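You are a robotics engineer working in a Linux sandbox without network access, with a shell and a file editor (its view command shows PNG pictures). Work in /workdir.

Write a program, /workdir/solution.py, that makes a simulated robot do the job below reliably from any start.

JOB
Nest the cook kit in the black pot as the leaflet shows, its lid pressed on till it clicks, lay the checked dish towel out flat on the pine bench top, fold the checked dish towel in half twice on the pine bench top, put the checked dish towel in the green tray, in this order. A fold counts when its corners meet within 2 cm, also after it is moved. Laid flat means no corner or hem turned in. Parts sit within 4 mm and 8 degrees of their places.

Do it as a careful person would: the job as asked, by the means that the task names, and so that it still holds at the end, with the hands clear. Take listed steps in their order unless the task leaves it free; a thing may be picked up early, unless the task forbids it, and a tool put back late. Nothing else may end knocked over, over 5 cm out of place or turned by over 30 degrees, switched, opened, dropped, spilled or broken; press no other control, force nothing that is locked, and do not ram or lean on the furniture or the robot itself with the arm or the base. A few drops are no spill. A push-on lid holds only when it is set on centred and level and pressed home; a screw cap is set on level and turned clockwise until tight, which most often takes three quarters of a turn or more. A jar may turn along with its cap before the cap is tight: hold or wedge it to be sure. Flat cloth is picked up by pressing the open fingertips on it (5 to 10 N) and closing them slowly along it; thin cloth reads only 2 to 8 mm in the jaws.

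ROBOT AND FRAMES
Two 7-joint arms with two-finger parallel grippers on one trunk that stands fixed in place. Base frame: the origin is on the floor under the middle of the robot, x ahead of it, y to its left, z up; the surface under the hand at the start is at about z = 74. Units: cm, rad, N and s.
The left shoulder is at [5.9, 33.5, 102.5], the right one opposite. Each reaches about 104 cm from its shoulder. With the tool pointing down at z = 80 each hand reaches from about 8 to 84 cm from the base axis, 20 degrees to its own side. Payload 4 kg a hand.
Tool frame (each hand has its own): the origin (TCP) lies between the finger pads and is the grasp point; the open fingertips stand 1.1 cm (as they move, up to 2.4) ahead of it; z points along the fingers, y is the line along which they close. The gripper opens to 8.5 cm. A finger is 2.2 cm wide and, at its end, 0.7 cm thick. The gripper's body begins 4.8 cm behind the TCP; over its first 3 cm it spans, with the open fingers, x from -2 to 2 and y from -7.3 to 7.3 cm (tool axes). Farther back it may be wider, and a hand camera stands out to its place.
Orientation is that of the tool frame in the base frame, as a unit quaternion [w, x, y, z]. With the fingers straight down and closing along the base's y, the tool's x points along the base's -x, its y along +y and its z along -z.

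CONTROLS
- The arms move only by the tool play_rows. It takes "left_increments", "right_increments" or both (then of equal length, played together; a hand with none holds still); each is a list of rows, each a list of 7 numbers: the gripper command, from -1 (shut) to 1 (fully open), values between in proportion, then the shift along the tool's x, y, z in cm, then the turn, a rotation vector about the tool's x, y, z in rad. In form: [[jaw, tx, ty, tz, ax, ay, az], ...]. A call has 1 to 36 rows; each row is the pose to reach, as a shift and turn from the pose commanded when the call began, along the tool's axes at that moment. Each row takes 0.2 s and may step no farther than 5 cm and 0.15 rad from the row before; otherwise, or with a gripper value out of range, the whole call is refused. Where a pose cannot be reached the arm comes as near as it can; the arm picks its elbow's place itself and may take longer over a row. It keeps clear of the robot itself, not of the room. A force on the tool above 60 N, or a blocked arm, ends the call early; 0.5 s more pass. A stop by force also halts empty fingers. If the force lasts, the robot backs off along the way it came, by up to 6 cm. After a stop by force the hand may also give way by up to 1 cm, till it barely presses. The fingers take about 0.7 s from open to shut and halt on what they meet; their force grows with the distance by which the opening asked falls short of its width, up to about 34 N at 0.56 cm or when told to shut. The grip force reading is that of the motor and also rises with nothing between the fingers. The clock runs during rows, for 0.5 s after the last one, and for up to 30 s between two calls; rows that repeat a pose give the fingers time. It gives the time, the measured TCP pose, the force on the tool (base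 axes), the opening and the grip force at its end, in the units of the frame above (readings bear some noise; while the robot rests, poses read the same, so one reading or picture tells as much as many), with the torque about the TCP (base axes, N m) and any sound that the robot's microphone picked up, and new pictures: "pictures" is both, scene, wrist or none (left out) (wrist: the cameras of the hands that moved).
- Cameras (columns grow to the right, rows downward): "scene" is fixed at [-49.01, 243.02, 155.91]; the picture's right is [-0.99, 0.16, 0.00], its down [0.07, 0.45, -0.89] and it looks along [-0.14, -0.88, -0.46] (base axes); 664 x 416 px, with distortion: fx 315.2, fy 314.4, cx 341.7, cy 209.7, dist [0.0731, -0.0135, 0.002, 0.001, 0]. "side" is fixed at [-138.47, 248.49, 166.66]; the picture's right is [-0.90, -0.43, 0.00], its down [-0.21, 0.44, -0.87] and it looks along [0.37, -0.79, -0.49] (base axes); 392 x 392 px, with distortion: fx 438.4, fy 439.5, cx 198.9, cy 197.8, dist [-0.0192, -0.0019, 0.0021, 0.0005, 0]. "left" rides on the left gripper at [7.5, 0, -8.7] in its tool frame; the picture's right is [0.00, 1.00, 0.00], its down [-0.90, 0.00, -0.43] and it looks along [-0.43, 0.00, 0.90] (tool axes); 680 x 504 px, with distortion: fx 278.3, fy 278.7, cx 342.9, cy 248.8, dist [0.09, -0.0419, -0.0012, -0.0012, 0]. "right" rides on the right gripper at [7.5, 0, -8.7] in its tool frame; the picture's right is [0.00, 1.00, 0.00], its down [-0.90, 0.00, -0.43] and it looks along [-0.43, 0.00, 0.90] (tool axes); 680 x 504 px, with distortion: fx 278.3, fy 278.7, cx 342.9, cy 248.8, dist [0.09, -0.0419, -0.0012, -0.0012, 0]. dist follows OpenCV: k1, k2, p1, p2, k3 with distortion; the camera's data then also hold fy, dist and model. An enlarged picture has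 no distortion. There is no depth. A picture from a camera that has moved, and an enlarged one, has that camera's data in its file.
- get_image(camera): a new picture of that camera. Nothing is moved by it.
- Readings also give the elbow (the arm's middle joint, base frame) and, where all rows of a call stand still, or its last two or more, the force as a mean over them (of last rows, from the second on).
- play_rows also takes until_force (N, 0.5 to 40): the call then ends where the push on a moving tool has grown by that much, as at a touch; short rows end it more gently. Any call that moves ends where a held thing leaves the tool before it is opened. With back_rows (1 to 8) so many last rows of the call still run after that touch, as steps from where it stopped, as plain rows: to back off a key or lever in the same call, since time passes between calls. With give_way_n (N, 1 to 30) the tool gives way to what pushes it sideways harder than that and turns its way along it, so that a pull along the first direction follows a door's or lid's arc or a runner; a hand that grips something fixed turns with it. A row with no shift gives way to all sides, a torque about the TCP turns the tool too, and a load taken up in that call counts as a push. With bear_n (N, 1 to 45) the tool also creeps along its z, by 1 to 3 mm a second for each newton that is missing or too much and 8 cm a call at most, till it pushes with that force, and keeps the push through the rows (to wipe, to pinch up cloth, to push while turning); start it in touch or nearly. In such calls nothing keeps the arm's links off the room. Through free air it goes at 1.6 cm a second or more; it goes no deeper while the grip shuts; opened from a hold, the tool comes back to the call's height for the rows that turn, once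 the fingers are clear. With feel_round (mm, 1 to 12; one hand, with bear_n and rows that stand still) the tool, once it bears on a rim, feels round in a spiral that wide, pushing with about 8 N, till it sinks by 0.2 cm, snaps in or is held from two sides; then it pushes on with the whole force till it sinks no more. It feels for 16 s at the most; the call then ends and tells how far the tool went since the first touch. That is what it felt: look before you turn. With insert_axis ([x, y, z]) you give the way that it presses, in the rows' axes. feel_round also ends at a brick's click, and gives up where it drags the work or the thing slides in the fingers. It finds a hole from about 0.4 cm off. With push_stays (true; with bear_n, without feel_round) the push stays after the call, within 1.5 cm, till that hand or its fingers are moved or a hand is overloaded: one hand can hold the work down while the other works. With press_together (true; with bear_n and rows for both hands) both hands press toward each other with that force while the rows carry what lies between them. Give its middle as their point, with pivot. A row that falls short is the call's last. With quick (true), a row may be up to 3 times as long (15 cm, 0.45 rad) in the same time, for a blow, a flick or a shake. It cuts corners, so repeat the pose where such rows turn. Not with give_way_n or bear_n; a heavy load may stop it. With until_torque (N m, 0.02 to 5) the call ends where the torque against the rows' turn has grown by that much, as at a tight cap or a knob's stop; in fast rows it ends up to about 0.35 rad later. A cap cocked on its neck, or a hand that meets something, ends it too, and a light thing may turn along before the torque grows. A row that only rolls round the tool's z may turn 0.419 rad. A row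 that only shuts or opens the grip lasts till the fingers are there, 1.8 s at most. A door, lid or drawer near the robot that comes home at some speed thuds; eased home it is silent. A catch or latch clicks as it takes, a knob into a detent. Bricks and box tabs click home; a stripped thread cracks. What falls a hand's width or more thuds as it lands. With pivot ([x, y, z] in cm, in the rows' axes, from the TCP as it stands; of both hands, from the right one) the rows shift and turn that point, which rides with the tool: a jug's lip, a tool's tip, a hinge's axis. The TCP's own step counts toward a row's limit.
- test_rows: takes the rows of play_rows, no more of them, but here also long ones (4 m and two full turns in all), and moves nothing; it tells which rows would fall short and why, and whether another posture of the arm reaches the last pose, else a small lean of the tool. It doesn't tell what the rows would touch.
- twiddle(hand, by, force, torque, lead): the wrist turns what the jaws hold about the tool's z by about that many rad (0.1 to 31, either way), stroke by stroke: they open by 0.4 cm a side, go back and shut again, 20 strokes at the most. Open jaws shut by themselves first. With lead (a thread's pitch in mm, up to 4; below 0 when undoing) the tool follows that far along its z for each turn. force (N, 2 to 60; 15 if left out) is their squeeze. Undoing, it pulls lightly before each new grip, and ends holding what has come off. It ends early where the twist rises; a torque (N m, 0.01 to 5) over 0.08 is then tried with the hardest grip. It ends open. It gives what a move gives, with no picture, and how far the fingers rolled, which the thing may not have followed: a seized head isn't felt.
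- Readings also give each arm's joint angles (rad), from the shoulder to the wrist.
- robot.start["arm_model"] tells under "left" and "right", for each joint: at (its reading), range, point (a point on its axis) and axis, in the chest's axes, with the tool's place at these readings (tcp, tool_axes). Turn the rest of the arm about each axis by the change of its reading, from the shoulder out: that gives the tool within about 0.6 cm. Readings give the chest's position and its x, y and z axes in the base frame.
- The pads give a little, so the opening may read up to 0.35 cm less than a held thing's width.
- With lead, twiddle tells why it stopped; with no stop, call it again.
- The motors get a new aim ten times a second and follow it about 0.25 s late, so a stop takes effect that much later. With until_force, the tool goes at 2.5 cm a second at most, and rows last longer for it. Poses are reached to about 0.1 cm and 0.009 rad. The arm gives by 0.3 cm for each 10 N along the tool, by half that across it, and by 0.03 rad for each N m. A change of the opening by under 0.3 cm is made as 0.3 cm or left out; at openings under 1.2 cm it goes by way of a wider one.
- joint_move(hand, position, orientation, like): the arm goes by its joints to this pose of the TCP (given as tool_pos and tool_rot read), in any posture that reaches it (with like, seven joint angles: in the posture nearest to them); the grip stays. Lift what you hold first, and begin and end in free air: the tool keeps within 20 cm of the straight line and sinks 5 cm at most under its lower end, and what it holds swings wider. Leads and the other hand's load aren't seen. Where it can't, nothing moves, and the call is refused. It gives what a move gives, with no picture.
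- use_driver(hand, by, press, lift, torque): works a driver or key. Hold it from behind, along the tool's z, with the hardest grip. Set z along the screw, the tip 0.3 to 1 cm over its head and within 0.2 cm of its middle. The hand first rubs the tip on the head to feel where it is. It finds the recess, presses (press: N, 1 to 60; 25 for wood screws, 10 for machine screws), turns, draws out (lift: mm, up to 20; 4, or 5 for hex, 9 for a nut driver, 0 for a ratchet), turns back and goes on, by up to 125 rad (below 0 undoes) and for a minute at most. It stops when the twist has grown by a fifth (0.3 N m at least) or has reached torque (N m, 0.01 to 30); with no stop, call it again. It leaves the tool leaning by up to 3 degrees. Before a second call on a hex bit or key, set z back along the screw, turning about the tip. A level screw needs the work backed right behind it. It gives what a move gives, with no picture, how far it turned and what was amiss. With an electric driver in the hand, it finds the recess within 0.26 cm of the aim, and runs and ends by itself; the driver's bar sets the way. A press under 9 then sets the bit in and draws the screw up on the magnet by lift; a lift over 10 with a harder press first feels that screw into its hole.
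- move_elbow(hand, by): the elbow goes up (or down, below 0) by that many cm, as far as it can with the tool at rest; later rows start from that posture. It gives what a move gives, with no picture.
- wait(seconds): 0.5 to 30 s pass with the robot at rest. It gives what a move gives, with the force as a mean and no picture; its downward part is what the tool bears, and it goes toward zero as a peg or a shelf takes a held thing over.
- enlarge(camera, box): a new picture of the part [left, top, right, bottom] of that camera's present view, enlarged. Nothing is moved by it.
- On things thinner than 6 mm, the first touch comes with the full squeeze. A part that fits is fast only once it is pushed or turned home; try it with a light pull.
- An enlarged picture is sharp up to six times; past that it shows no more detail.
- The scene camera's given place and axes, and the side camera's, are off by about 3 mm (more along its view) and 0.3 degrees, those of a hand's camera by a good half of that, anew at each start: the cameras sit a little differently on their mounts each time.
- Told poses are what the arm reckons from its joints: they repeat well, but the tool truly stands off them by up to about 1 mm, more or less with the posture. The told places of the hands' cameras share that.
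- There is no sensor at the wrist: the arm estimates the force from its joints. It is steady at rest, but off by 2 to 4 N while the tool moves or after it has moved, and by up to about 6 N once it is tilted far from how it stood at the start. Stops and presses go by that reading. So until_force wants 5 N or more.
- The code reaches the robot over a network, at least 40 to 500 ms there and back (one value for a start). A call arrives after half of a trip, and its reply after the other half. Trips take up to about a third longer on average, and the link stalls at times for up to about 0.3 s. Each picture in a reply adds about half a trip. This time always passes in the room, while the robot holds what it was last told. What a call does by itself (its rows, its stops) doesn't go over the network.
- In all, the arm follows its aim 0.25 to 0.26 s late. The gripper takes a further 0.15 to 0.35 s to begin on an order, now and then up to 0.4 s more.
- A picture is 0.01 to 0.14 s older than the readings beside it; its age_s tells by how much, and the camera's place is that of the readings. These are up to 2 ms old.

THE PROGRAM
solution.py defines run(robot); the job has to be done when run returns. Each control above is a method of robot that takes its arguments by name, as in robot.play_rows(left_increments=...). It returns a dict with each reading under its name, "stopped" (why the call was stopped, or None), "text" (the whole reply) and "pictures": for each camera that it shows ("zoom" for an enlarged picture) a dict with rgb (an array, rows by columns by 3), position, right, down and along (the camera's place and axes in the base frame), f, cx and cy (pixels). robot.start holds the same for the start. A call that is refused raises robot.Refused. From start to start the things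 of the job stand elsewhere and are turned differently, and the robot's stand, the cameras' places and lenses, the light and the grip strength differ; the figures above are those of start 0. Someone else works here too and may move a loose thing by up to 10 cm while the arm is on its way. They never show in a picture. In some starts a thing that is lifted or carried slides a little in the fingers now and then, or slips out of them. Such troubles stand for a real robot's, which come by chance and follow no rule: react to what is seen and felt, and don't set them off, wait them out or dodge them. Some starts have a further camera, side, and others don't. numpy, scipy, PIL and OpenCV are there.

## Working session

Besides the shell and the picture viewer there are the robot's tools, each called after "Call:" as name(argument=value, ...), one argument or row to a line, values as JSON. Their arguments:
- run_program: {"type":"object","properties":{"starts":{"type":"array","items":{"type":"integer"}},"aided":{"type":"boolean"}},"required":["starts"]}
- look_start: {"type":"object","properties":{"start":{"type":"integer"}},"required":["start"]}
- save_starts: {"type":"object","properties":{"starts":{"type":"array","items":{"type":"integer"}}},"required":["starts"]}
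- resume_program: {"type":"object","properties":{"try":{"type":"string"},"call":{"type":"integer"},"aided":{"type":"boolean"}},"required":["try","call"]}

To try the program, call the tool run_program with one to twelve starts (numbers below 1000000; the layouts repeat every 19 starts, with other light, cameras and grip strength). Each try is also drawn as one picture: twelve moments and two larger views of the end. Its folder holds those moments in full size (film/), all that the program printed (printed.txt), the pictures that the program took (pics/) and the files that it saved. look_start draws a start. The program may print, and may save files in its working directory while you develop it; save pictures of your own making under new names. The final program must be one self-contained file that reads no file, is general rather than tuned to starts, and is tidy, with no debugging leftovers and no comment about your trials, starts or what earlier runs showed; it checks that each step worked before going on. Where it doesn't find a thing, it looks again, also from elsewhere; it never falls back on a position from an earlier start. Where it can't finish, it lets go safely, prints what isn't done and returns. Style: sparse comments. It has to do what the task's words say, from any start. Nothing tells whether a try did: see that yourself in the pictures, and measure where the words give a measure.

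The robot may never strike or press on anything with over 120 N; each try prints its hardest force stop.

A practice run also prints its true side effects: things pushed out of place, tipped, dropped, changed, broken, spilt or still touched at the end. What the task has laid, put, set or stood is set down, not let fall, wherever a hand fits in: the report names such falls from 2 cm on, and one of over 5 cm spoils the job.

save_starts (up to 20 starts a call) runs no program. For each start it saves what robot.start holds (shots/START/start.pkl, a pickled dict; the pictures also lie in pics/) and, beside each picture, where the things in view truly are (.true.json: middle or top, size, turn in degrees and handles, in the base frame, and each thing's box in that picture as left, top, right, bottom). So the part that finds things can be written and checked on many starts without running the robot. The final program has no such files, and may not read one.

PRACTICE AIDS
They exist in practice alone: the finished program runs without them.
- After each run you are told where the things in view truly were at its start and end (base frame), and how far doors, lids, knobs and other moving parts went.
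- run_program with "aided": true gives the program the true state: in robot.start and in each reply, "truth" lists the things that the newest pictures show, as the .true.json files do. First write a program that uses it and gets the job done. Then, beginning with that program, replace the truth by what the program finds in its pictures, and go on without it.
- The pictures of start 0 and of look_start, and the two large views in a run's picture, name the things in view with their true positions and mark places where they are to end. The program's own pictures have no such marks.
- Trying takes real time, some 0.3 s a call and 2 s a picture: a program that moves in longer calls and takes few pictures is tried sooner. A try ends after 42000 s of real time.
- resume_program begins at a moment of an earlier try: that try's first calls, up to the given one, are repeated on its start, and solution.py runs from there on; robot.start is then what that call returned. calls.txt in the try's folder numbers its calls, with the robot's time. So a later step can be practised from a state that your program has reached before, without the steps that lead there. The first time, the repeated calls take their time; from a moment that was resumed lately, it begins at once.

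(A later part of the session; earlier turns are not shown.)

```bash
cd /workdir && sed -n 330,640p src/g_towel.py
```

```text
    def fold_first(self, cloth, lattice):
        """Lift the towel by its middle line and draw it on askew, so that one corner juts over the bench's edge.

        The left hand keeps its end of the crease.
        """
        TAG[0] = 'fold1'
        arms, fingers, edge, onward = self.arms, self.fingers, self.bench.edge, heading(self.SKEW)
        self.take(cloth, self.line_pinches([sheet_fit(lattice, (column, 5))[0] for column in (0, 8)], 4.8))
        here, high = fingers.line(), BENCH + SIZE[1] / 2 + 2
        end = vec(edge - self.OVERHANG + onward @ (SIZE[1] / 2 - 1.5, SIZE[0] / 2), self.left_limit - 22.5)

        def line(back, z, turn=0.0):
            return Line(at(end - back * onward, z), np.pi / 2 + turn, here.span)

        off = (end[0] - edge + 3) / onward[0]
        fingers.carry(here._replace(middle=at(here.middle, high)), line(off - 15, high), line(off, high), step=2.5)
        arms.pause(0.8)
        fingers.carry(line(off, high - 7), *[line(back, BENCH + rise, self.SKEW) for back, rise in ((7, 4), (1, 1.5), (0, 0.8))], step=1.5)
        self.layers, self.lays, self.hems_tried = 2, 0, []
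        self.flatten_crease('right', onward)

    def halved(self):
        """The corner that juts out, if the towel lies in two neat layers."""
        TAG[0] = 'halved'
        cloth = self.cloth('right', self.bench.look('right', vec(self.bench.edge + 10, self.left_limit - 27), 112))
        lattice = facing(cloth.lattice())
        folds('fold1')
        if lattice.shape[0] != CHECKS[0] or lattice.shape[1] < 5 or np.isnan(lattice[:, :4, 0]).sum() > 4:
            raise Upset('not halved')
        juts = [cloth.jut(lattice[:, 1:3]), cloth.jut(lattice[::-1, :2]), cloth.jut(lattice.swapaxes(0, 1))]
        log('RESULT juts', juts)
        place, right, onward = sheet_fit(lattice, (0, 0.5))
        tip = place - unit(right) * (PITCH / 2 + juts[0]) - onward
        if max(juts) > 1.5 or not 1.8 < self.bench.edge - tip[0] < 5:
            raise Upset('not halved')
        return Corner(tip, (unit(lattice[-2, 1] - lattice[1, 1]), unit(onward)), 0.0)

    def scoop(self, corner):
        """Slip a finger under all layers of a jutting corner and grip them; returns how far from the near hem."""
        arms, onward, way, bite = self.arms, corner.hems[1], heading(self.SKEW - np.pi / 2), self.BITE
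        for attempt in range(3):
            inset = (self.bench.edge - 1.4 - 0.3 * attempt - corner.tip[0] - way[0] * bite) / onward[0]
            low = 0.5 * attempt - 4.2

            def pose(depth, rise, gap=OPEN, out=0.0, lean=0.8 - 0.07 * attempt):
                lower_tip = at(corner.tip + onward * inset + way * depth - (out, 0), BENCH + rise)
                return finger_pose(lower_tip, np.pi + self.SKEW, gap, way * lean)

            arms.move('right', within_reach('right', pose(0, 12, lean=0.3)), pose(-1.2, 1), step=3.0)
            if arms.move('right', pose(-1.2, low), pose(bite, low), step=0.6, until_force=8):
                arms.move('right', pose(-1.5, -1), pose(-1.5, 3), step=1.0)
                continue
            lifting = [pose(bite - 0.9 * t ** 2, low - (low + 0.5) * t, OPEN - 2.5 * t, 0.4 * t ** 2) for t in np.arange(1, 7) / 6]
            closing = [pose(bite - 0.9 + t, 1.6 * t - 0.5, 6 - 6 * t, 0.4 - 0.4 * t) for t in np.minimum(np.arange(1, 12) / 7, 1)]
            arms.play({'right': lifting + closing})
            log('RESULT corner grip', inset, arms.width('right'), arms.squeeze('right'), arms.last['right_elbow'])
            if 0.1 < arms.width('right') + 0.0025 * arms.squeeze('right') - 0.082 * self.layers < 0.4:
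                return inset
            arms.play({'right': [*closing[6::-1], *lifting[::-1], pose(bite, low)]})
            arms.move('right', pose(-1.2, low), pose(-1.5, 3), step=1.0)
        raise Upset('missed')

    def slip_out(self, shift):
        """Let go of a scooped corner and draw the lower finger out from under it."""
        arms = self.arms
        here = arms.pose('right')
        arms.play({'right': [finger_pose(self.fingers.tip('right'), here.yaw, gap, here.lean) for gap in (1.0, 2.0, 2.0, 2.0)]})
        arms.move('right', arms.pose('right').shifted(*shift), step=0.7)
        self.fingers.withdraw(['right'], 5)

    def pat_down(self, tip, outward, level):
        """Brush a curled corner outward and press it flat."""
        arms = self.arms
        yaw = wrap(angle_of(outward), easy_yaw('right', tip), np.pi)

        def pose(inset, rise):
            return tip_pose('right', at(tip - outward * inset, level + rise), yaw, 0.0)

        arms.move('right', pose(4.5, 6), pose(4.5, 1.5), step=2.0)
        arms.move('right', pose(1.3, 1.1), pose(1.1, -0.3), step=0.5, until_force=7)
        self.fingers.withdraw(['right'])

    def resting_corner(self, near):
        """The near right corner of the half that lies on the bench, seen past the half that is held up."""
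        TAG[0] = 'rest'
        cloth = self.cloth('right', self.arms.look('right'), near + vec(5, 3), 14)
        lattice = facing(cloth.lattice())[::-1]
        if min(lattice.shape[:2]) < 2:
            raise Upset('not in view')
        place, left, onward = sheet_fit(lattice, (0, 0))
        found = np.flatnonzero(np.isfinite(lattice[0, :, 0]))
        onward = unit(lattice[0, found[-1]] - lattice[0, found[0]]) if len(found) > 2 else unit(onward)
        jut = cloth.jut(lattice[:, :2])
        log('RESULT rest', lattice.shape[:2], jut, place - near)
        return Corner(place - unit(left) * (PITCH / 2 + jut) - onward * PITCH / 2, (across(onward), onward), 0.0)

    def fold_second(self):
        """Turn the left half over like a page, by its corner and by its end of the crease."""
        arms, fingers = self.arms, self.fingers
        corner = self.halved()
        inset = self.scoop(corner)
        folds('laid')
        onward = corner.hems[1]
        span = (fingers.tip('left') - fingers.tip('right'))[:2] @ onward
        spin = arms.pose('left').yaw - angle_of(onward)

        def hands(place, rise, onward, lean, turned, step=1.5):
            """The right fingertips at this place, and the left ones along the hem from it."""
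            yaw, left = angle_of(onward), across(onward)
            far = place + onward * span
            return {'right': tip_pose('right', at(place, BENCH + rise), yaw + np.pi, 0.0, -left * lean),
                    'left': tip_pose('left', at(far, BENCH + rise - 0.2), yaw + spin + 2.9 * turned, 0.0)}

        def turn(*legs, step=1.5):
            fingers.check(HANDS, arms.both(*legs, step=step))

        square, fold = vec(1, 0), vec(self.bench.edge + 5.5, self.left_limit - 6)
        turn(hands(fingers.tip('right')[:2] + vec(2, 0), 8, onward, 0.7, 0.1), hands(fold + vec(0, 3), 16, square, 0.5, 0.3),
             hands(fold - vec(0, 7), 15.5, square, 0.1, 0.45))
        rest = self.resting_corner(fold - vec(inset - 1, 20))
        (left, onward) = rest.hems
        end = rest.tip + onward * inset + left * pick('aim', [3.1, 3.5])
        log('RESULT aim', rest.tip, onward)
        turn(hands(end + 10 * left, 12, onward, 0.0, 0.55), hands(end + 6 * left, 8, onward, -0.3, 0.75), hands(end + 2 * left, 3.6, onward, -0.7, 0.95),
             hands(end, 1.6, onward, -0.7, 1.0), step=1.0)
        quad('turned')
        self.flatten_crease('left', onward)
        self.slip_out(-3 * left)
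        quad('released')
        self.pat_down(rest.tip, -unit(left + onward), BENCH)
        self.layers, self.loose = 4, vec(-1, -1)

    @staticmethod
    def loose_corner(cloth, toward):
        """The corner of the quartered towel where its four corners meet, which lies this way from its middle."""
        lattice = cloth.lattice()
        log('  loose', lattice.shape[:2], np.isfinite(lattice[..., 0]).sum())
        if min(lattice.shape[:2]) < 2:
            raise Upset('not quartered')
        _, *steps = sheet_fit(lattice, (np.array(lattice.shape[:2]) - 1) / 2)
        place, short, long = sheet_fit(lattice[::-int(np.sign(steps[0] @ toward)), ::-int(np.sign(steps[1] @ toward))], (0.5, 0.5))
        return Corner(place - short - long, (unit(short), unit(long)), 0.0)

    def corners_meet(self, cloth, tolerance):
        """Look closely at the loose corner for layers that stick out."""
        tip = self.loose_corner(cloth, self.loose).tip
        TAG[0] = 'stack'
        near = self.cloth('right', self.bench.look('right', tip - 3 * unit(self.loose), 96), tip - 5 * unit(self.loose), 12)
        corner = self.loose_corner(near, self.loose)
        log('RESULT fan', near.fan(corner), corner.tip - tip)
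        quad('checked')
        return norm(np.maximum(near.fan(corner), 0)) < tolerance

    def quartered(self, cloth):
        lattice = cloth.lattice()
        log('RESULT outline', cloth.outline()[2], lattice.shape[:2], np.isfinite(lattice[..., 0]).sum())
        return (lattice.shape[:2] == tuple(CHECKS // 2) and np.isnan(lattice[..., 0]).sum() < 4
                and abs(cloth.outline()[2] - SIZE / 2).max() < 2.2)

    # ------------------------------------------------------------ into the tray

    def slide(self, corner, tip, long):
        """Press on the middle of the quartered towel and slide it, its loose corners to `tip`, its long hem along `long`."""
        arms = self.arms
        turn = wrap(angle_of(long) - angle_of(corner.hems[1]))
        middles = corner.tip + SIZE / 4 @ corner.hems, tip + SIZE / 4 @ (across(long), long)
        start = pinch_pose('right', middles[0], least_twisted('right', angle_of(corner.hems[0]), [(middles[0], turn / 2)]), OPEN, [], 0.0)
        self.approach({'right': start})
        self.fingers.press({'right': start}, 5)
        here = arms.pose('right')
        shift = middles[1] - middles[0]
        turned = here.shifted(0.3 * shift[0], shift[1]).but(yaw=here.yaw + turn)
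        arms.play(arms.paths([{'right': turned}, {'right': turned.shifted(0.7 * shift[0])}], 0.7, 0.08), bear_n=5)
        self.fingers.withdraw(['right'])

    def bring_to_edge(self, middle):
        """Turn the quartered towel until its loose corner juts over the bench's edge on the left; returns that corner."""
        corner = self.loose_corner(self.look(middle, 112), self.loose)
        goal = vec(self.bench.edge - 2.7, self.left_limit - 12)
        for _ in range(3):
            self.slide(corner, goal, heading(self.SKEW / 2 - np.pi / 2))
            self.loose = vec(-1, 1)
            corner = self.loose_corner(self.look(goal + vec(10, -9), 108), self.loose)
            quad('slid')
            log('  tip', corner.tip, goal, corner.hems[1])
            if abs(corner.tip[0] - goal[0]) < 0.6:
                return corner
        raise Upset('not at the edge')

    def lay_in_tray(self):
        """Hang the towel by its loose corner and draw it along the tray's diagonal, to lie as it lay before."""
        arms, fingers, tray = self.arms, self.fingers, self.bench.tray
        way, tip = heading(0.75 * np.pi), fingers.tip('right')[:2]

        def pose(place, rise, lean, yaw=1.25 * np.pi):
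            return tip_pose('right', at(place, TRAY_FLOOR + rise), yaw, 0.0, lean)

        # With this lean the towel's diagonal hangs straight down, and its wings stay spread.
        hanging = 0.62 * across(way) - 0.2 * way
        lifting = (pose(tip - 2 * way, 9, vec(-0.2, -0.75), np.pi + 0.4), pose(tip - 8 * way, 19, hanging),
                   pose(tip - 12 * way, 32, hanging), pose(tray.centre - 21 * way, 32, hanging))
        fingers.check(['right'], arms.move('right', *lifting, step=2.5))
        arms.pause(0.8)
        side('hang', at(fingers.tip('right'), 90), 26)
        stations = ((-21, 28.5, hanging), (-9, 25, hanging), (6, 10, hanging - 0.15 * way),
                    (11.5, 4.0, (-0.1, -0.75), np.pi + 0.35), (12.5, 2.2, (0.07, -0.75), np.pi + 0.1))
        fingers.check(['right'], arms.move('right', *[pose(tray.centre + ahead * way, *rest) for ahead, *rest in stations], step=1.5))
        quad('laid')
        closeups(arms)
        self.slip_out(vec(0, 2.2, 1.2))

    def stow(self, middle):
        """Take the towel by its four corners at the bench's edge and lay it in the tray."""
        self.lane_clear = False
        self.bench.bring_tray(min(LANE, self.bench.board + 39))
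        TAG[0] = 'stow'
        self.get_ready('right')
        corner = self.bring_to_edge(middle)
        self.scoop(corner._replace(hems=corner.hems[::-1]))
        quad('gripped')
        self.lay_in_tray()

    def look_in_tray(self):
        """The cloth in and round the tray, and how far each of its points lies from the tray's middle lines."""
        TAG[0] = 'stowed'
        self.park()
        tray = self.bench.tray = self.bench.locate_tray(self.bench.tray.centre)
        cloth = self.cloth('right', self.arms.look('right'), tray.centre, 24)
        quad('stowed')
        return cloth, abs((cloth.points - tray.centre) @ np.transpose([heading(tray.turn), across(heading(tray.turn))])).max(1)

    def lies_in_tray(self):
        cloth, distances = self.look_in_tray()
        if cloth.area < 100:
            return False
        log('RESULT in tray', distances.max(), cloth.outline()[2], cloth.area)
        return (np.percentile(distances, 99) < TRAY_SIDE / 2 and abs(cloth.outline()[2] - SIZE / 2).max() < 3.5
                and self.corners_meet(cloth, 1.9))

    def fetch(self):
        """Take whatever of the towel lies in the tray back to the lane."""
        cloth, distances = self.look_in_tray()
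        inner = cloth.points[distances < TRAY_SIDE / 2 - 5]
        if len(inner) > 200:
            place = inner[np.linalg.norm(inner - inner.mean(0), axis=1).argmin()]
            self.take(cloth, {'right': Pinch(place, np.pi, 4.0, None)}, flat=False)
            self.fingers.lead('right', at(place, 105))
            self.put_down()
            self.bunched = False

    # ------------------------------------------------------------ the whole job

    def clear_lane(self):
        if not self.lane_clear:
            if self.bench.tray:
                self.fetch()
            self.bench.bring_tray(LANE)
            self.lane_clear = True

    def flatten_and_fold(self):
        """Look at the towel and do what is next on the way to the second fold."""
        TAG[0] = 'state'
        cloth = self.look()
        lattice = cloth.lattice()
        log('  sees', lattice.shape[:2], np.isfinite(lattice[..., 0]).sum())
        faults, flaw = cloth.faults(lattice)
        if flaw > 0.16 and faults < self.fewest_faults:
            self.fewest_faults = faults
            self.pull_pleat(cloth, lattice)
        elif faults > 3 or flaw > min(0.18 + 0.01 * self.lays, 0.23):
            self.lay_out(cloth, lattice)
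        elif self.pulls < 2 and self.diagonals(lattice)[1] > 0.7:
            self.pulls += 1
            self.pull_square(lattice)
        else:
            shape('flat')
            self.prepare_fold()
            self.fold_first(cloth, lattice)
            self.fold_second()

    def put_away(self):
        """Check the folded towel, lay it in the tray and check it there."""
        TAG[0] = 'quartered'
        cloth = self.look(vec(self.bench.edge + 15, self.left_limit - 19), 112)
        if not self.quartered(cloth) or not self.corners_meet(cloth, 1.5):
            raise Upset('not quartered')
        self.stow(cloth.outline()[0])
        if not self.lies_in_tray():
            raise Upset('not in the tray')

    def run(self):
        self.park()
        while self.arms.last['time'] < self.PATIENCE:
            try:
                self.clear_lane()
                self.flatten_and_fold()
                if self.layers == 4:
                    self.put_away()
                    return
            except Upset as upset:
                log('UPSET', upset)
                self.put_down()
                self.layers, self.bunched = 1, self.bunched or self.layers == 4
        raise Failed('the towel is not folded and put in the tray')
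```

```bash
cd /workdir && cat dev/dbg.py dev/strip.py dev/story.py dev/pick.py dev/st2.py dev/f3.py dev/t_v7.py; ls runs | tail -30
```

```text
# ================================================================ development hooks
import pickle, traceback, os, time as _time
KEEP, TRUTH, TAG = [], {}, ['']

class Spy:
    def __init__(s, robot):
        s._r = robot; s.Refused = robot.Refused; s.start = robot.start; s.now = dict(robot.start); s._note(robot.start); s.n = 0
    def _note(s, r):
        for t in r.get('truth') or []: TRUTH[t['name']] = t
        if 'left_tool_pos' in r: s.now = {k: v for k, v in r.items() if k not in ('pictures', 'truth', 'arm_model')}
        if r.get('pictures'):
            pics = {k: dict(p, rgb=cv2.imencode('.jpg', np.ascontiguousarray(p['rgb']), [cv2.IMWRITE_JPEG_QUALITY, 96, cv2.IMWRITE_JPEG_SAMPLING_FACTOR, cv2.IMWRITE_JPEG_SAMPLING_FACTOR_444])[1]) for k, p in r['pictures'].items() if k not in ('scene', 'side')}
            KEEP.append({'pictures': pics, 'truth': r.get('truth'), 'last': s.now, 'tag': TAG[0]})
        for x in (r.get('text') or '').split('\n'):
            if 'out of reach' in x or 'heard' in x or ('stopped' in x and 'force on the tool changed' not in x): log('   !!', x[:170])
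        return r
    def __getattr__(s, name):
        f = getattr(s._r, name)
        def call(**kw):
            s.n += name != 'test_rows'
            return s._note(f(**kw)) if name != 'test_rows' else f(**kw)
        return call

SPY, LOG = [None], []
def log(*a):
    s = SPY[0]
    def f(v):
        if isinstance(v, (np.ndarray, list, tuple)):
            try: return str(np.round(np.array(v, float), 2).tolist())
            except Exception: return str(v)
        return f'{v:.2f}' if isinstance(v, (float, np.floating)) else str(v)
    LOG.append((f"[{s.n} {s.now.get('time', 0):.0f}s p{len(KEEP) - 1}] " if s else '') + ' '.join(f(v) for v in a))

def spied(body):
    def run(robot):
        SPY[0] = Spy.__new__(Spy); SPY[0].n = 0; SPY[0].now = {}; SPY[0].__init__(robot)
        try:
            body(SPY[0])
        except Exception:
            log(traceback.format_exc()); print(traceback.format_exc().strip().split('\n')[-1][-200:])
        finally:
            pickle.dump(KEEP, open('keep.pkl', 'wb')); open('log.txt', 'w').write('\n'.join(LOG) + '\n')
    return run

TRUE_NAME = {'pot': 'black billy pot', 'windscreen ring': 'windscreen ring', 'brass dish': 'brass dish', 'can stove': 'purple can stove', 'flame cover': 'orange flame cover', 'fuel measure': 'white fuel measure', 'lid': 'billy lid'}
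def T(part): return np.array(TRUTH.get(TRUE_NAME[part.name], {}).get('centre', [np.nan] * 3)[:2])
def TZ(part): return TRUTH.get(TRUE_NAME[part.name], {}).get('centre', [np.nan] * 3)[2] - part.height / 2
def towel(tag=''):
    t = TRUTH['checked dish towel']; C = np.array(t['own_corners'])
    log(tag, 'towel', ' '.join('%.0f,%.0f,%.1f' % (c[0], c[1], c[2] - 74) for c in C), t['lies_open'], 'top %.1f' % (t['top_z'] - 74), 'sides', ' '.join('%.1f' % norm(C[i] - C[i - 1]) for i in range(4))); return C
def corners_now():
    SPY[0].get_image(camera='scene'); KEEP.pop()
    return np.array(TRUTH['checked dish towel']['own_corners'])
def folds(tag):
    C = corners_now() if tag in ('laid', 'hang') else np.array(TRUTH['checked dish towel']['own_corners'])
    if np.ptp(C[:, :2], axis=0).max() > 20:
        C = C[np.argsort(-C[:, 1])]; P = [c[np.argsort(-c[:, 2])] for c in (C[:2], C[2:])]
        log('RESULT', tag, 'bottom-top L', np.round(P[0][1] - P[0][0], 1), 'R', np.round(P[1][1] - P[1][0], 1))
    elif tag == 'hang':
        log('RESULT', tag, np.round(C - C.mean(0), 1))
    else:
        log('  by index', np.round(C - vec(*C.mean(0)[:2], 74), 1))
        C = C[np.argsort(-C[:, 2])]
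        log('RESULT', tag, 'max %.1f' % max(norm((a - b)[:2]) for a in C for b in C), np.round(C[1:] - C[0], 1))
def laid(*a):
    C = corners_now(); t = TRUTH['checked dish towel']
    log('RESULT lay', *a, t['lies_open'], 'top %.1f' % (t['top_z'] - 74), ' '.join('%.1f' % norm(C[i] - C[i - 1]) for i in range(4)))
def aimed(poses):
    if TAG[0] == 'fold1':
        C = np.array(TRUTH['checked dish towel']['own_corners'])[:, :2]
        M = [(C[i] + C[i - 1]) / 2 for i in range(4) if norm(C[i] - C[i - 1]) > 39]
        if len(M) == 2:
            tips = {h: (p.p + p.matrix[:, 2] * tip_ahead(p.gap))[:2] for h, p in poses.items()}
            n = across(unit(M[0] - M[1])); n *= np.sign(n @ across(tips['left'] - tips['right']))
            log('RESULT aim back', [(t - M[0]) @ n for t in tips.values()])
import random as _random
VARIANT = {}
def pick(name, options):
    v = _random.SystemRandom().choice(options); log('RESULT pick', name, v) if name != 'style' else 0; return v
FIX = {}
_pick = pick
def pick(name, options): return _pick(name, [FIX[name]] if name in FIX else options)
def setup(robot, E, B):
    a = Arms(robot); a.pause(0.5)
    b = Bench(a, vec(E + 30.3, B + 6.8), None); b.edge, b.board = E, B; b.pine = {}
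    b.tray = Tray(b.place(17, 68.5), 0.0)
    return a, b, Towel(a, b)
def closeups(arms):
    if FIX.get('close'):
        arms.look('right')
def show(tag):
    C = corners_now(); log('RESULT', tag, np.round(C - vec(0, 0, 74), 1), 'top %.1f' % (TRUTH['checked dish towel']['top_z'] - 74), 'max %.1f' % max(norm(p - q) for p in C for q in C)); return C
SCENE = []
def side(tag, p, half=20):
    if not SCENE: SCENE.append(View(SPY[0].get_image(camera='scene')['pictures']['scene'])); KEEP.pop()
    u, v = SCENE[0].project(np.array([p], float))[0]; old, TAG[0] = TAG[0], tag
    SPY[0].enlarge(camera='scene', box=[int(u - half), int(v - half * 0.7), int(u + half), int(v + half * 0.7)]); TAG[0] = old
def one_fold(a, f, place, ridge, gap, press, depth, y, E, hand='right'):
    pose = pinch_pose(hand, place, ridge, gap, [], 0.0, 0.0)
    a.travel(hand, within_reach(hand, pose.shifted(z=8)), 90)
    f.pinch({hand: pose}, press, (0, 0)); show('pinched')
    tip = f.tip(hand); high = BENCH + depth + 3
    f.lead(hand, at(tip, high), step=2.0); a.pause(0.5); show('hang')
    f.lead(hand, vec(E + 20, y, high), turn=wrap(np.pi / 2 - a.pose(hand).yaw, 0, np.pi)); side('hang', (E + 20, y, 86), 26)
    f.lead(hand, vec(E - 3, y, high), step=2.5); a.pause(0.8); end = E + depth + 6
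    f.lead(hand, vec(E - 3, y, high - 8), vec(end - 7, y, BENCH + 4), vec(end - 1, y, BENCH + 1.5), vec(end, y, BENCH + 0.8), step=1.5); show('laid')
    a.jaws([hand], [2.0] * 2); a.move(hand, a.pose(hand).shifted(x=2.6), step=0.7); f.withdraw([hand])
def press_slide(a, f, hand, place, yaw, gap, shift, press=3):
    pose = pinch_pose(hand, place, yaw, gap, [], 0.0, 0.0)
    a.travel(hand, within_reach(hand, pose.shifted(z=4)), 88)
    a.move(hand, pose.shifted(z=0.5), step=0.5, until_force=10)
    a.play({hand: [a.pose(hand).but(gap=gap)] * 5}, bear_n=press)
    a.move(hand, a.pose(hand).shifted(*shift), step=0.6, bear_n=press)
    f.withdraw([hand])
def restore(a, f, spots=(10.5,)):
    for along in spots:
        C = corners_now()[:, :2]; L, R = (C[1] + C[2]) / 2, (C[0] + C[3]) / 2
        places = {'left': L + vec(along, -2.5), 'right': R + vec(along, 2.5)}
        poses = {h: pinch_pose(h, p, SIDE[h] * np.pi / 2, 8.4, [], 0.0, -0.15) for h, p in places.items()}
        a.both({h: within_reach(h, a.pose(h).but(p=p.p + vec(0, 6 * SIDE[h], 9))) for h, p in poses.items()})
        a.both(*[{h: within_reach(h, p.shifted(y=y * SIDE[h], z=r)) for h, p in poses.items()} for y, r in ((6, 9), (0, 9), (0, 2))])
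        a.both({h: p.shifted(z=0.3) for h, p in poses.items()}, step=0.7, until_force=10)
        a.play({h: [a.pose(h).but(gap=8.4)] * 5 for h in HANDS}, bear_n=3)
        goal = {'left': vec(29.3, -22 + 18.2), 'right': vec(29.3, -22 - 18.2)}
        a.both({h: a.pose(h).shifted(*(goal[h] - c)) for h, c in zip(HANDS, (L, R))}, step=1.0, bear_n=3)
        f.withdraw(HANDS)
        if np.ptp(corners_now()[:, 1]) > 35: break
def shape(tag):
    C = corners_now(); P = C[:, :2]; u = (P[1] - P[0] + P[2] - P[3]) / 2; w = (P[3] - P[0] + P[2] - P[1]) / 2
    log('RESULT', tag, 'shear %.2f' % (w @ unit(u)), 'diag', [norm(P[0] - P[2]), norm(P[1] - P[3])]); return P
def quad(tag):
    C = corners_now(); log('RESULT', tag, 'max %.1f' % max(norm(p - q) for p in C for q in C), np.round(C - C.mean(0), 1), 'at', np.round(C.mean(0) - vec(0, 0, 74), 1), 'top %.1f' % (TRUTH['checked dish towel']['top_z'] - 74))

def _guard(f):
    def g(*a, **k): return f(*a, **k) if TRUTH else None
    return g
towel, folds, laid, aimed, quad, shape, side = map(_guard, (towel, folds, laid, aimed, quad, shape, side))
import glob, re, ast, sys
src = ''.join(open(f).read() for f in sorted(glob.glob('/workdir/src/*.py')))
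dev = re.compile(r"\s*(log|towel|folds|laid|aimed|quad|shape|side|closeups)\(|\s*TAG\[0\] =")
out = ''.join(l for l in src.splitlines(True) if not dev.match(l)).replace('except Upset as upset:', 'except Upset:')
ast.parse(out)
for w in ('TAG', 'TRUTH', 'log(', 'corners_now', 'pick(', 'FIX'):
    for l in out.splitlines():
        if re.search(r'(?<![\w.])' + re.escape(w), l): print('LEFT:', l)
open(sys.argv[1] if len(sys.argv) > 1 else '/workdir/solution.py', 'w').write(out)
import glob,re,sys
for f in sorted(glob.glob('/workdir/runs/%s*/log.txt'%sys.argv[1])):
    out=[]; last=None
    for l in open(f):
        t=re.match(r'\[(\d+) (\d+)s',l); t=int(t.group(2)) if t else 0
        if 'pinched' in l: last=l.split('pinched')[1].split(); last=''.join(x.split('/')[0] for x in last)
        if ' span ' in l: out.append('s%.0f'%float(l.split()[-1]))
        if 'UPSET' in l: out.append('U:'+l.split('UPSET')[1].strip()[:14].replace(' ','_'))
        if ']   lay ' in l: w=l.split('lay')[1].split(); out.append('L%s%s'%(w[0],'+' if float(w[1])>0 else '-'))
        if 'state towel' in l: out.append('(%s)'%l.split(' top')[0].split()[-1][-3:])
        if '  faults' in l: w=l.split('faults')[1].split(); out.append('f%d/%.2f'%(int(w[0])+2*int(w[1]),max(eval('['+l.split('[')[-1]))))
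        if 'RESULT pleat' in l: out.append('P')
        if 'RESULT square' in l: out.append('Q'+l.split()[-1][:3])
        if '] mounts' in l: out.append('FLAT@%d'%t)
        if 'kit ok' in l: out.append('kit@%d'%t)
        if 'RESULT fan' in l: out.append('fan'+l.split('fan ')[1].split(']')[0].replace(' ','')+']')
        if 'RESULT checked' in l: out.append('chk'+l.split('max')[1].split()[0])
        if 'SUCCESS' in l: out.append('OK@%d'%t)
    print(f[-11:-8],' '.join(out))
"""pick.py cols width RUN:idx,idx ..."""
exec(open('/workdir/dev/tops.py').read().split("if __name__")[0])
w = int(sys.argv[2]); ims = []
for a in sys.argv[3:]:
    R, I = a.split(':'); K = load(R if 'start' in R else R.replace('_', '_start'))
    for i in I.split(','):
        for j in ([int(i)] if i.lstrip('-').isdigit() else [j for j, e in enumerate(K) if e['tag'] == i]):
            if K[j]['pictures']:
                im = bgr(pic(K[j])); ims.append(label(cv2.resize(im, (w, im.shape[0] * w // im.shape[1]), interpolation=cv2.INTER_AREA), f'{R} {j} {K[j]["tag"]}'))
sheet(ims, int(sys.argv[1]))
"""st2.py cols cell RUN:idx,idx ...  rectified top views"""
exec(open('/workdir/dev/tops.py').read().split("if __name__")[0])
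ims = []
for a in sys.argv[3:]:
    R, I = a.split(':'); K = load(R if 'start' in R else R.replace('_', '_start'))
    for i in I.split(','):
        for j in ([int(i)] if i.lstrip('-').isdigit() else [j for j, e in enumerate(K) if e['tag'] == i]):
            C = tr(K[j]).get('checked dish towel', {}).get('own_corners'); c = np.mean(C, 0) if C else (48, -20)
            ims.append(label(top(K[j], (c[0] - 26, c[0] + 26, c[1] - 26, c[1] + 26), float(sys.argv[2])), f'{R} {j}'))
sheet(ims, int(sys.argv[1]))
import re, sys, glob, ast, numpy as np
for f in sorted(glob.glob('/workdir/runs/%s*/log.txt' % sys.argv[1])):
    tip=np.zeros(2); f1=g=jut=aim=''; stage=0
    for l in open(f):
        if 'fold1 bottom-top' in l: f1 = l.split('bottom-top')[1].strip().replace(', ', ','); stage=0
        if 'corner grip' in l: g = ' '.join(l.split('grip')[1].split()[:3])
        if 'RESULT pick' in l: aim += ' '+' '.join(l.split()[-2:])
        if 'RESULT aim [' in l: tip = np.array(ast.literal_eval(l.split('aim ')[1].split(']')[0] + ']'))
        if 'RESULT fan' in l: fan=l.split('fan ')[1].split(']')[0]+']'
        for tag in sys.argv[2].split(','):
            if 'RESULT %s max' % tag in l:
                C = np.array(ast.literal_eval(re.search(r'\[\[.*\]\]', l).group(0))); m=np.array(ast.literal_eval(re.search(r'at (\[.*\])', l).group(1)))
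                if stage == 0: print(f[-11:-8], 'call', l.split()[0][1:], f1, 'grip', g, aim); aim=''; stage=1
                if abs(m[1] - tip[1]) < 8: C += m - [*tip, 0]
                else: C = np.column_stack([-C[:,1], C[:,0], C[:,2]+m[2]])
                print('    ', tag[:3], ' '.join('(%4.1f %4.1f %3.1f)' % tuple(c) for c in C), 'max', l.split('max')[1].split()[0], 'top', l.split()[-1], fan if tag=='checked' else g if tag=='gripped' else '')

def body(robot):
    a, b, t = setup(robot, 21.75, 16.85)
    a.mount.update(left=vec(0.09,-0.05,0), right=vec(-0.19,-0.01,0))
    b.tray = Tray(vec(44.2, -52.0), 0.0); b.pine['left'] = None
    t.layers, t.loose, t.lane_clear = 4, vec(-1, 1), True
    FIX['close'] = True
    try:
        goal = vec(b.edge - 2.7, t.left_limit - 12)
        corner = t.loose_corner(t.look(goal + vec(10, -9), 108), t.loose)
        quad('slid')
        t.scoop(corner._replace(hems=corner.hems[::-1]), 0.37); quad('gripped')
        t.lay_in_tray(); quad('released')
        log('RESULT lies', t.lies_in_tray())
        cloth, _ = t.look_in_tray(); c = t.loose_corner(cloth, t.loose)
        t.pat_down(c.tip, -unit(c.hems[0] + c.hems[1]), TRAY_FLOOR); quad('patted')
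        log('RESULT lies', t.lies_in_tray())
    except Upset as u:
        log('UPSET', u); t.put_down()
run = spied(body)
106_start132
107_start132
108_start132
109_start124
110_start132
111_start136
111_start137
111_start138
111_start139
111_start140
111_start141
111_start142
111_start143
111_start144
111_start145
111_start146
111_start147
112_start141
113_start148
113_start149
113_start150
113_start151
113_start152
113_start153
113_start154
113_start155
113_start156
113_start157
113_start158
113_start159
```

```bash
cd /workdir && python3 dev/f3.py 113 turned,released,checked,gripped,laid; python3 dev/story.py 113
```

```text
148 call 436 L [0.2,1.8,-0.8] R [-0.2,0.7,-0.8] grip 0.90 0.24 18.90  aim 3.10
     tur ( 1.9  1.2 3.9) ( 0.3  1.0 0.1) ( 0.2  0.5 1.1) ( 1.0  2.1 2.8) max 4.1 top 3.9 
     rel ( 1.3 -0.1 1.6) ( 0.3  1.0 0.1) ( 0.3  0.3 0.9) ( 0.9  0.5 1.0) max 2.1 top 2.5 
     che ( 1.1  0.1 1.1) ( 0.3  1.1 0.1) ( 0.1  0.4 0.6) ( 0.8  0.6 0.7) max 1.6 top 2.5 [0.5, 0.7]
     gri ( 0.2 -0.9 3.1) (-0.1  0.8 2.6) (-0.2 -0.1 3.1) ( 0.0  0.1 2.8) max 1.8 top 3.2 0.89 0.41 45.20
     lai ( 0.1 -0.9 4.5) (-0.0  0.8 4.1) (-0.2 -0.1 4.5) ( 0.1  0.1 4.3) max 1.7 top 4.7 
     che ( 0.7 -0.5 1.2) (-0.7  0.9 0.5) (-0.5 -0.2 1.0) ( 0.6 -0.0 0.8) max 2.1 top 3.3 [0.3, 1.1]
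150 call 335 L [0.3,-0.2,-0.8] R [0.3,-0.3,-0.5] grip 1.10 0.29 20.80  aim 3.50
     tur ( 0.6 -0.1 0.3) ( 1.2  2.2 3.0) ( 0.9  2.0 3.2) ( 0.3  0.3 0.8) max 3.7 top 3.2 
     rel ( 0.5 -0.1 0.1) ( 1.2  0.7 1.7) ( 1.2  0.2 1.0) ( 0.3  0.4 0.5) max 1.9 top 2.1 
     che ( 0.5 -0.1 0.1) ( 0.7  0.4 0.7) ( 1.0 -0.6 0.5) ( 0.2  0.4 0.3) max 1.2 top 1.9 [0.75, 0.3]
     gri ( 0.1  0.2 2.7) (-0.1  0.2 3.2) ( 0.4 -0.8 2.8) (-0.3  0.5 3.0) max 1.5 top 3.2 0.96 0.45 20.40
     lai ( 0.1  0.1 4.1) (-0.1  0.2 4.5) ( 0.3 -0.9 4.2) (-0.2  0.5 4.5) max 1.5 top 4.6 
     che (-0.5 -0.2 0.5) ( 0.2  0.8 1.5) ( 0.8 -0.7 1.0) (-0.6  0.2 1.0) max 1.7 top 2.8 [1.35, 0.95]
152 call 409 L [0.1,0.0,-1.0] R [0.8,-0.1,0.0] grip 0.87 0.24 38.00  aim 3.50
     tur ( 1.1  2.1 3.5) ( 0.9  0.0 0.3) ( 0.2  0.3 0.6) ( 1.0  2.1 3.5) max 3.8 top 3.5 
     rel ( 0.2  0.4 1.8) ( 0.8  0.0 0.3) ( 0.2  0.4 0.6) ( 0.3  0.5 0.7) max 1.7 top 2.3 
     che (-0.5 -0.2 0.9) ( 0.8  0.0 0.1) ( 0.1  0.2 0.1) (-0.3 -0.3 0.1) max 1.5 top 2.5 [0.25, 0.15]
     gri (-0.5 -0.1 3.2) ( 0.8  0.4 1.5) ( 0.1  0.4 2.2) (-0.2 -0.5 2.7) max 2.2 top 3.2 0.91 0.37 38.20
     lai (-0.5 -0.1 4.6) ( 0.8  0.3 2.9) ( 0.0  0.3 3.6) (-0.2 -0.5 4.1) max 2.2 top 4.6 
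     che (-0.2 -0.0 1.7) ( 0.4  0.3 0.5) (-0.1  0.2 0.6) (-0.1 -0.4 0.6) max 1.4 top 3.8 [0.4, 0.25]
153 call 455 L [0.7,1.4,-1.1] R [-2.0,0.9,-0.5] grip 0.89 0.29 10.60  aim 3.50
     tur ( 1.4  1.6 3.7) (-1.4  1.4 0.1) ( 0.3 -0.1 0.8) ( 0.6  2.6 2.6) max 4.6 top 3.7 
     rel ( 0.7  1.2 1.3) (-1.5  1.4 0.1) ( 0.2 -0.0 0.8) ( 0.5  1.8 0.6) max 2.5 top 2.8 
155 call 411 L [0.2,-0.1,-0.1] R [0.5,-0.4,-0.3] grip 0.93 0.24 40.30  aim 3.50
     tur ( 1.0  2.1 3.5) ( 0.5 -0.3 0.0) ( 0.4  0.1 0.9) ( 0.7  2.0 3.5) max 4.3 top 3.6 
     rel ( 6.0 -2.2 0.2) ( 1.6  0.0 0.1) ( 1.5  0.4 0.7) ( 6.0 -1.2 1.0) max 5.1 top 2.7 
155 call 563 L [0.0,0.0,-0.3] R [1.0,0.9,-1.5] grip 0.90 0.24 40.00  aim 3.50
     tur ( 1.2  1.9 3.8) ( 2.4  0.8 0.5) ( 0.8 -0.2 1.4) ( 1.1  1.9 3.7) max 3.7 top 3.8 
     rel ( 0.2  0.6 3.1) ( 2.0  0.7 0.5) ( 0.5 -0.4 1.2) ( 0.6 -0.8 1.7) max 3.2 top 3.1 
     che (-0.2  0.1 1.5) ( 2.1  0.7 0.3) ( 0.3 -0.5 0.5) ( 0.6 -1.8 0.8) max 3.0 top 2.1 [1.75, 0.3]
156 call 315 L [0.2,-0.4,-0.2] R [0.4,-0.6,-0.6] grip 0.89 0.24 26.50  aim 3.10
     tur ( 0.4  1.6 3.2) (-0.2  0.8 0.6) ( 0.1  0.1 0.1) ( 0.6  2.0 2.9) max 3.5 top 3.4 
     rel ( 0.8 -1.2 0.8) (-0.2  0.8 0.7) (-0.0  0.1 0.1) ( 0.8  0.4 1.0) max 2.2 top 2.3 
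     che ( 0.8 -1.3 0.8) (-0.2  0.8 0.7) (-0.0  0.2 0.1) ( 0.7  0.4 0.7) max 2.3 top 2.3 [1.7, 1.1]
156 call 456 L [-0.9,1.1,-0.5] R [0.5,-0.5,-0.5] grip 1.15 0.28 8.40  aim 3.50
     tur ( 1.0  1.9 3.2) (-0.5  1.0 0.6) (-0.2  0.4 0.1) ( 1.6  2.6 2.5) max 3.7 top 3.5 
     rel ( 0.6  0.9 1.1) (-0.6  1.1 0.6) (-0.2  0.4 0.1) ( 1.1  1.9 0.8) max 2.1 top 2.4 
     che ( 0.5  0.9 0.9) (-0.6  1.1 0.6) (-0.2  0.4 0.1) ( 1.0  1.9 0.7) max 2.0 top 2.4 [1.8, 1.15]
157 call 268 L [-0.9,-0.4,0.0] R [0.7,0.0,-0.1] grip 0.69 0.24 38.20  aim 3.10
     tur ( 0.2  0.2 0.4) ( 1.0  2.0 3.0) ( 2.0  1.8 3.2) ( 0.7  0.1 0.1) max 3.8 top 3.2 
     rel ( 0.1  0.2 0.3) ( 0.7  0.6 1.5) ( 0.9  0.3 1.6) ( 0.6  0.1 0.1) max 1.5 top 3.1 
     che ( 0.1  0.2 0.3) ( 0.6  0.6 0.9) ( 0.7 -0.4 1.0) ( 0.6  0.1 0.1) max 1.1 top 3.2 [0.3, 0.45]
     gri (-0.3  0.1 3.1) (-0.1  0.6 2.9) ( 0.3 -0.7 3.0) ( 0.2  0.1 2.5) max 1.4 top 3.1 1.07 0.43 38.20
     lai (-0.3  0.3 4.5) (-0.1  0.6 4.4) ( 0.2 -0.8 4.4) ( 0.2 -0.0 4.0) max 1.4 top 4.5 
     che (-0.4 -0.1 1.0) ( 0.0  0.9 1.5) ( 0.4 -0.3 1.6) (-0.1 -0.4 0.5) max 1.6 top 3.5 [0.35, 0.65]
157 call 475 L [-0.2,0.2,-0.4] R [0.6,-0.2,-0.1] grip 0.87 0.24 37.70  aim 3.10
     tur ( 0.5 -0.2 1.0) ( 0.7  1.8 3.5) ( 0.8  1.8 3.7) ( 0.9 -0.4 0.1) max 4.2 top 3.7 
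     rel ( 0.0 -0.1 0.2) ( 0.0 -0.6 1.2) (-0.2 -0.5 2.2) ( 0.4 -0.3 0.1) max 2.2 top 3.2 
     che (-0.5  0.1 0.2) (-1.0 -2.2 0.1) (-1.9 -1.2 0.4) ( 0.0 -0.3 0.1) max 2.4 top 3.3 [0.8, 0.1]
158 call 335 L [0.2,0.1,-0.9] R [0.7,-0.2,-1.3] grip 0.53 0.23 43.70  aim 3.50
     tur ( 0.2  0.0 1.6) ( 0.9  2.1 3.5) ( 1.0  2.2 3.6) ( 0.7 -0.7 0.1) max 4.6 top 3.6 
     rel ( 0.1 -0.0 1.3) ( 0.2  1.1 1.1) ( 0.3  0.8 2.3) ( 0.7 -0.7 0.1) max 2.6 top 2.3 
     che (-0.1 -0.2 0.5) (-0.5  1.4 0.7) (-0.9  0.6 0.8) ( 0.6 -0.7 0.1) max 2.4 top 2.0 [0.65, 0.1]
     gri ( 0.5 -0.5 2.5) (-0.5  1.2 3.2) (-1.0  0.2 4.2) ( 1.1 -0.9 1.6) max 3.5 top 4.2 0.09 0.34 43.70
     lai ( 0.4 -0.6 4.0) (-0.4  1.3 4.5) (-1.2  0.3 5.5) ( 1.1 -1.0 3.1) max 3.6 top 5.5 
     che ( 0.3 -0.7 1.0) (-0.5  0.8 1.2) (-1.1  1.0 2.2) ( 1.3 -1.0 0.4) max 3.6 top 2.9 [1.7, 0.35]
158 call 643 L [1.6,-0.6,-1.7] R [0.2,-0.4,-0.5] grip 0.89 0.27 16.50  aim 3.50
     tur ( 0.2 -0.3 0.2) ( 1.1  2.4 3.0) ( 0.9  1.9 3.5) ( 0.2  0.2 0.6) max 4.0 top 3.5 
     rel ( 0.2 -0.2 0.0) ( 1.8  1.5 2.5) ( 1.0  0.2 1.7) ( 0.1  0.2 0.5) max 3.4 top 2.6 
     che ( 0.0 -0.5 0.1) (-0.2  0.7 2.3) ( 0.1 -0.3 1.0) (-0.4  0.0 0.3) max 2.5 top 2.3 [0.75, 0.2]
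     gri ( 0.7 -0.3 1.7) (-0.6  0.5 3.1) ( 0.2 -0.2 2.3) (-0.1  0.0 2.4) max 2.1 top 3.1 1.06 0.42 44.30
     lai ( 0.5 -0.5 3.2) (-0.6  0.5 4.6) ( 0.1 -0.2 3.8) (-0.2  0.1 3.9) max 2.0 top 4.6 
     che (-0.0 -0.6 0.5) (-0.1  1.0 2.6) ( 0.4 -0.2 1.8) (-0.2 -0.2 1.0) max 2.6 top 3.5 [1.55, 0.2]
159 call 351 L [0.3,0.1,-0.8] R [0.7,-0.4,-0.8] grip 0.94 0.27 13.50  aim 3.50
     tur ( 0.4  0.7 1.3) ( 0.9  2.0 3.1) ( 1.1  2.0 3.3) ( 0.8 -0.0 0.1) max 3.8 top 3.3 
     rel ( 0.2  0.5 0.5) ( 0.7  0.4 0.7) ( 0.7  1.1 0.7) ( 0.8 -0.1 0.1) max 1.3 top 2.5 
     che ( 0.2  0.4 0.5) ( 0.6  0.4 0.7) ( 0.7  1.0 0.7) ( 0.8 -0.1 0.1) max 1.3 top 2.5 [1.0, 0.5]
     gri (-0.2 -0.0 3.0) ( 0.1 -0.1 2.9) (-0.1  0.2 3.1) ( 0.4 -0.1 2.3) max 1.0 top 3.2 0.89 0.46 33.30
     lai (-0.2  0.0 4.6) ( 0.1 -0.1 4.4) (-0.1  0.2 4.7) ( 0.4 -0.1 3.8) max 1.1 top 4.7 
     che (-0.4 -0.1 1.1) ( 0.4 -0.1 1.2) ( 0.1  0.8 1.2) ( 0.1 -0.5 0.5) max 1.4 top 2.3 [1.25, 0.5]
159 call 550 L [0.1,0.7,-2.2] R [0.3,0.4,-0.9] grip 0.99 0.27 10.60  aim 3.50
     tur ( 1.2  2.0 3.4) ( 0.5  0.4 0.1) (-0.0  0.2 1.1) ( 1.1  2.2 2.9) max 3.7 top 3.4 
     rel ( 1.0  1.4 1.4) ( 0.5  0.4 0.1) ( 0.1  0.3 1.1) ( 0.8  1.5 0.6) max 1.7 top 3.0 
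     che ( 0.8  1.4 1.2) ( 0.5  0.4 0.1) (-0.0  0.2 0.8) ( 0.7  1.5 0.5) max 1.5 top 3.0 [1.25, 0.5]
     gri (-0.4 -0.1 3.3) ( 0.8  0.9 1.6) (-0.2 -1.0 3.0) (-0.2  0.3 3.0) max 2.6 top 3.3 1.18 0.46 34.60
     lai (-0.3 -0.0 4.8) ( 0.9  0.8 3.0) (-0.3 -1.0 4.5) (-0.1  0.3 4.4) max 2.6 top 4.8 
     che (-0.1  0.3 1.6) ( 0.6  0.6 0.5) (-0.6 -1.1 1.1) ( 0.0  0.3 1.1) max 2.2 top 2.5 [1.45, 0.85]
148 kit@193 (.19) s43 s50 L0+ (.86) L1+ (.86) L0+ (.99) f1/0.31 P (.96) f0/0.25 P U:out_of_reach (.96) f0/0.25 U:stopped_in_row (.21) s49 L1+ (.84) L0+ (.98) f0/0.14 FLAT@852 fan[0.5,0.7] chk1.6 fan[0.3,1.1] chk2.1 OK@1027
149 
150 kit@345 (.18) s50 L0+ (.98) f0/0.13 Q1.1 (.00) f0/0.12 FLAT@611 fan[0.75,0.3] chk1.2 fan[1.35,0.95] chk1.7 OK@812 U:again (.18) s30 U:stopped_in_row (.19) s30 s50 L0+ (.93) f7/0.43 P (.97) f0/0.25 P U:out_of_reach (.97) f0/0.25 L1+ (.96) f1/0.31 P (.91) f1/0.31 L0+
151 
152 kit@228 (.15) s40 s42 s49 U:no_free_corner (.19) s46 L1+ (.86) f37/0.49 L0+ (.97) f0/0.18 P (.98) f0/0.25 L1+ (.98) f0/0.12 FLAT@925 fan[0.25,0.15] chk1.5 fan[0.4,0.25] chk1.4 OK@1136
153 kit@209 (.18) s45 U:stopped_in_row (.20) s36 s50 L1+ (.89) f26/0.43 L0+ (.97) f0/0.12 Q1.6 (.99) f0/0.25 P (.98) f0/0.25 L1+ (.94) f15/0.12 L0+ (.98) f0/0.21 P (.98) f0/0.13 FLAT@949 U:not_quartered (.25) U:not_in_view (.18) U:not_in_view (.14) U:not_in_view (.16) s42 s50 L0+
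154 
155 kit@191 (.15) s50 U:None (.23) s44 s50 L1+ (.90) f16/0.49 L0+ (.98) f0/0.25 P (.00) f0/0.25 L1+ (.96) f7/0.43 P (.98) f3/0.10 FLAT@804 U:not_quartered (.26) s35 s50 L1+ (.93) f13/0.43 P (.96) f0/0.13 Q2.8 (.99) f0/0.13 FLAT@1144 fan[1.75,0.3] chk3.0 U:not_quartered (.26) s40 s42 s44 L1+
156 kit@223 (.17) s49 L0+ (.96) f6/0.25 P (.98) f3/0.25 P U:out_of_reach (.98) f5/0.31 L1+ (.98) f0/0.10 FLAT@578 fan[1.7,1.1] chk2.3 U:not_quartered (.26) U:not_in_view (.15) s50 L1+ (.97) f0/0.11 FLAT@906 fan[1.8,1.15] chk2.0 U:not_quartered (.26) s39 s50 L0+ (.98) f0/0.17 P (.98) f0/0.25 U:missed (.94) f1/0.23 P (.98) f0/0.25 P (.99) f0/0.25 L1+
157 kit@193 (.19) s50 L1+ (.97) f0/0.12 Q2.1 (.99) f0/0.11 FLAT@447 fan[0.3,0.45] chk1.1 fan[0.35,0.65] chk1.6 OK@629 U:again (.18) s50 L1+ (.98) f0/0.13 Q1.7 (.99) f0/0.12 FLAT@876 fan[0.8,0.1] chk2.4 U:missed (.25) U:not_in_view (.18) U:not_in_view (.17) U:not_in_view (.15) U:not_in_view (.18) U:not_in_view
158 kit@209 (.16) s50 L1+ (.97) f1/0.31 P (.95) f1/0.31 L1+ (.96) f5/0.37 P (.92) f5/0.37 L1- (.96) f2/0.21 P U:out_of_reach (.96) f2/0.19 FLAT@669 fan[0.65,0.1] chk2.4 fan[1.7,0.35] chk3.6 OK@899 U:again (.19) s42 s46 L0+ (.70) L0- (.70) L1+ (.97) f0/0.14 Q0.7 (.98) f0/0.13 FLAT@1393 fan[0.75,0.2] chk2.5 fan[1.55,0.2] chk2.6 OK@1587
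159 kit@248 (.16) s45 s44 s50 L1+ (.98) f0/0.10 Q1.9 (.00) f0/0.09 FLAT@606 fan[1.0,0.5] chk1.3 fan[1.25,0.5] chk1.4 OK@786 U:again (.18) s45 L1+ (.96) f0/0.11 Q1.0 (.97) f0/0.12 FLAT@1005 fan[1.25,0.5] chk1.5 fan[1.45,0.85] chk2.2 OK@1183
```

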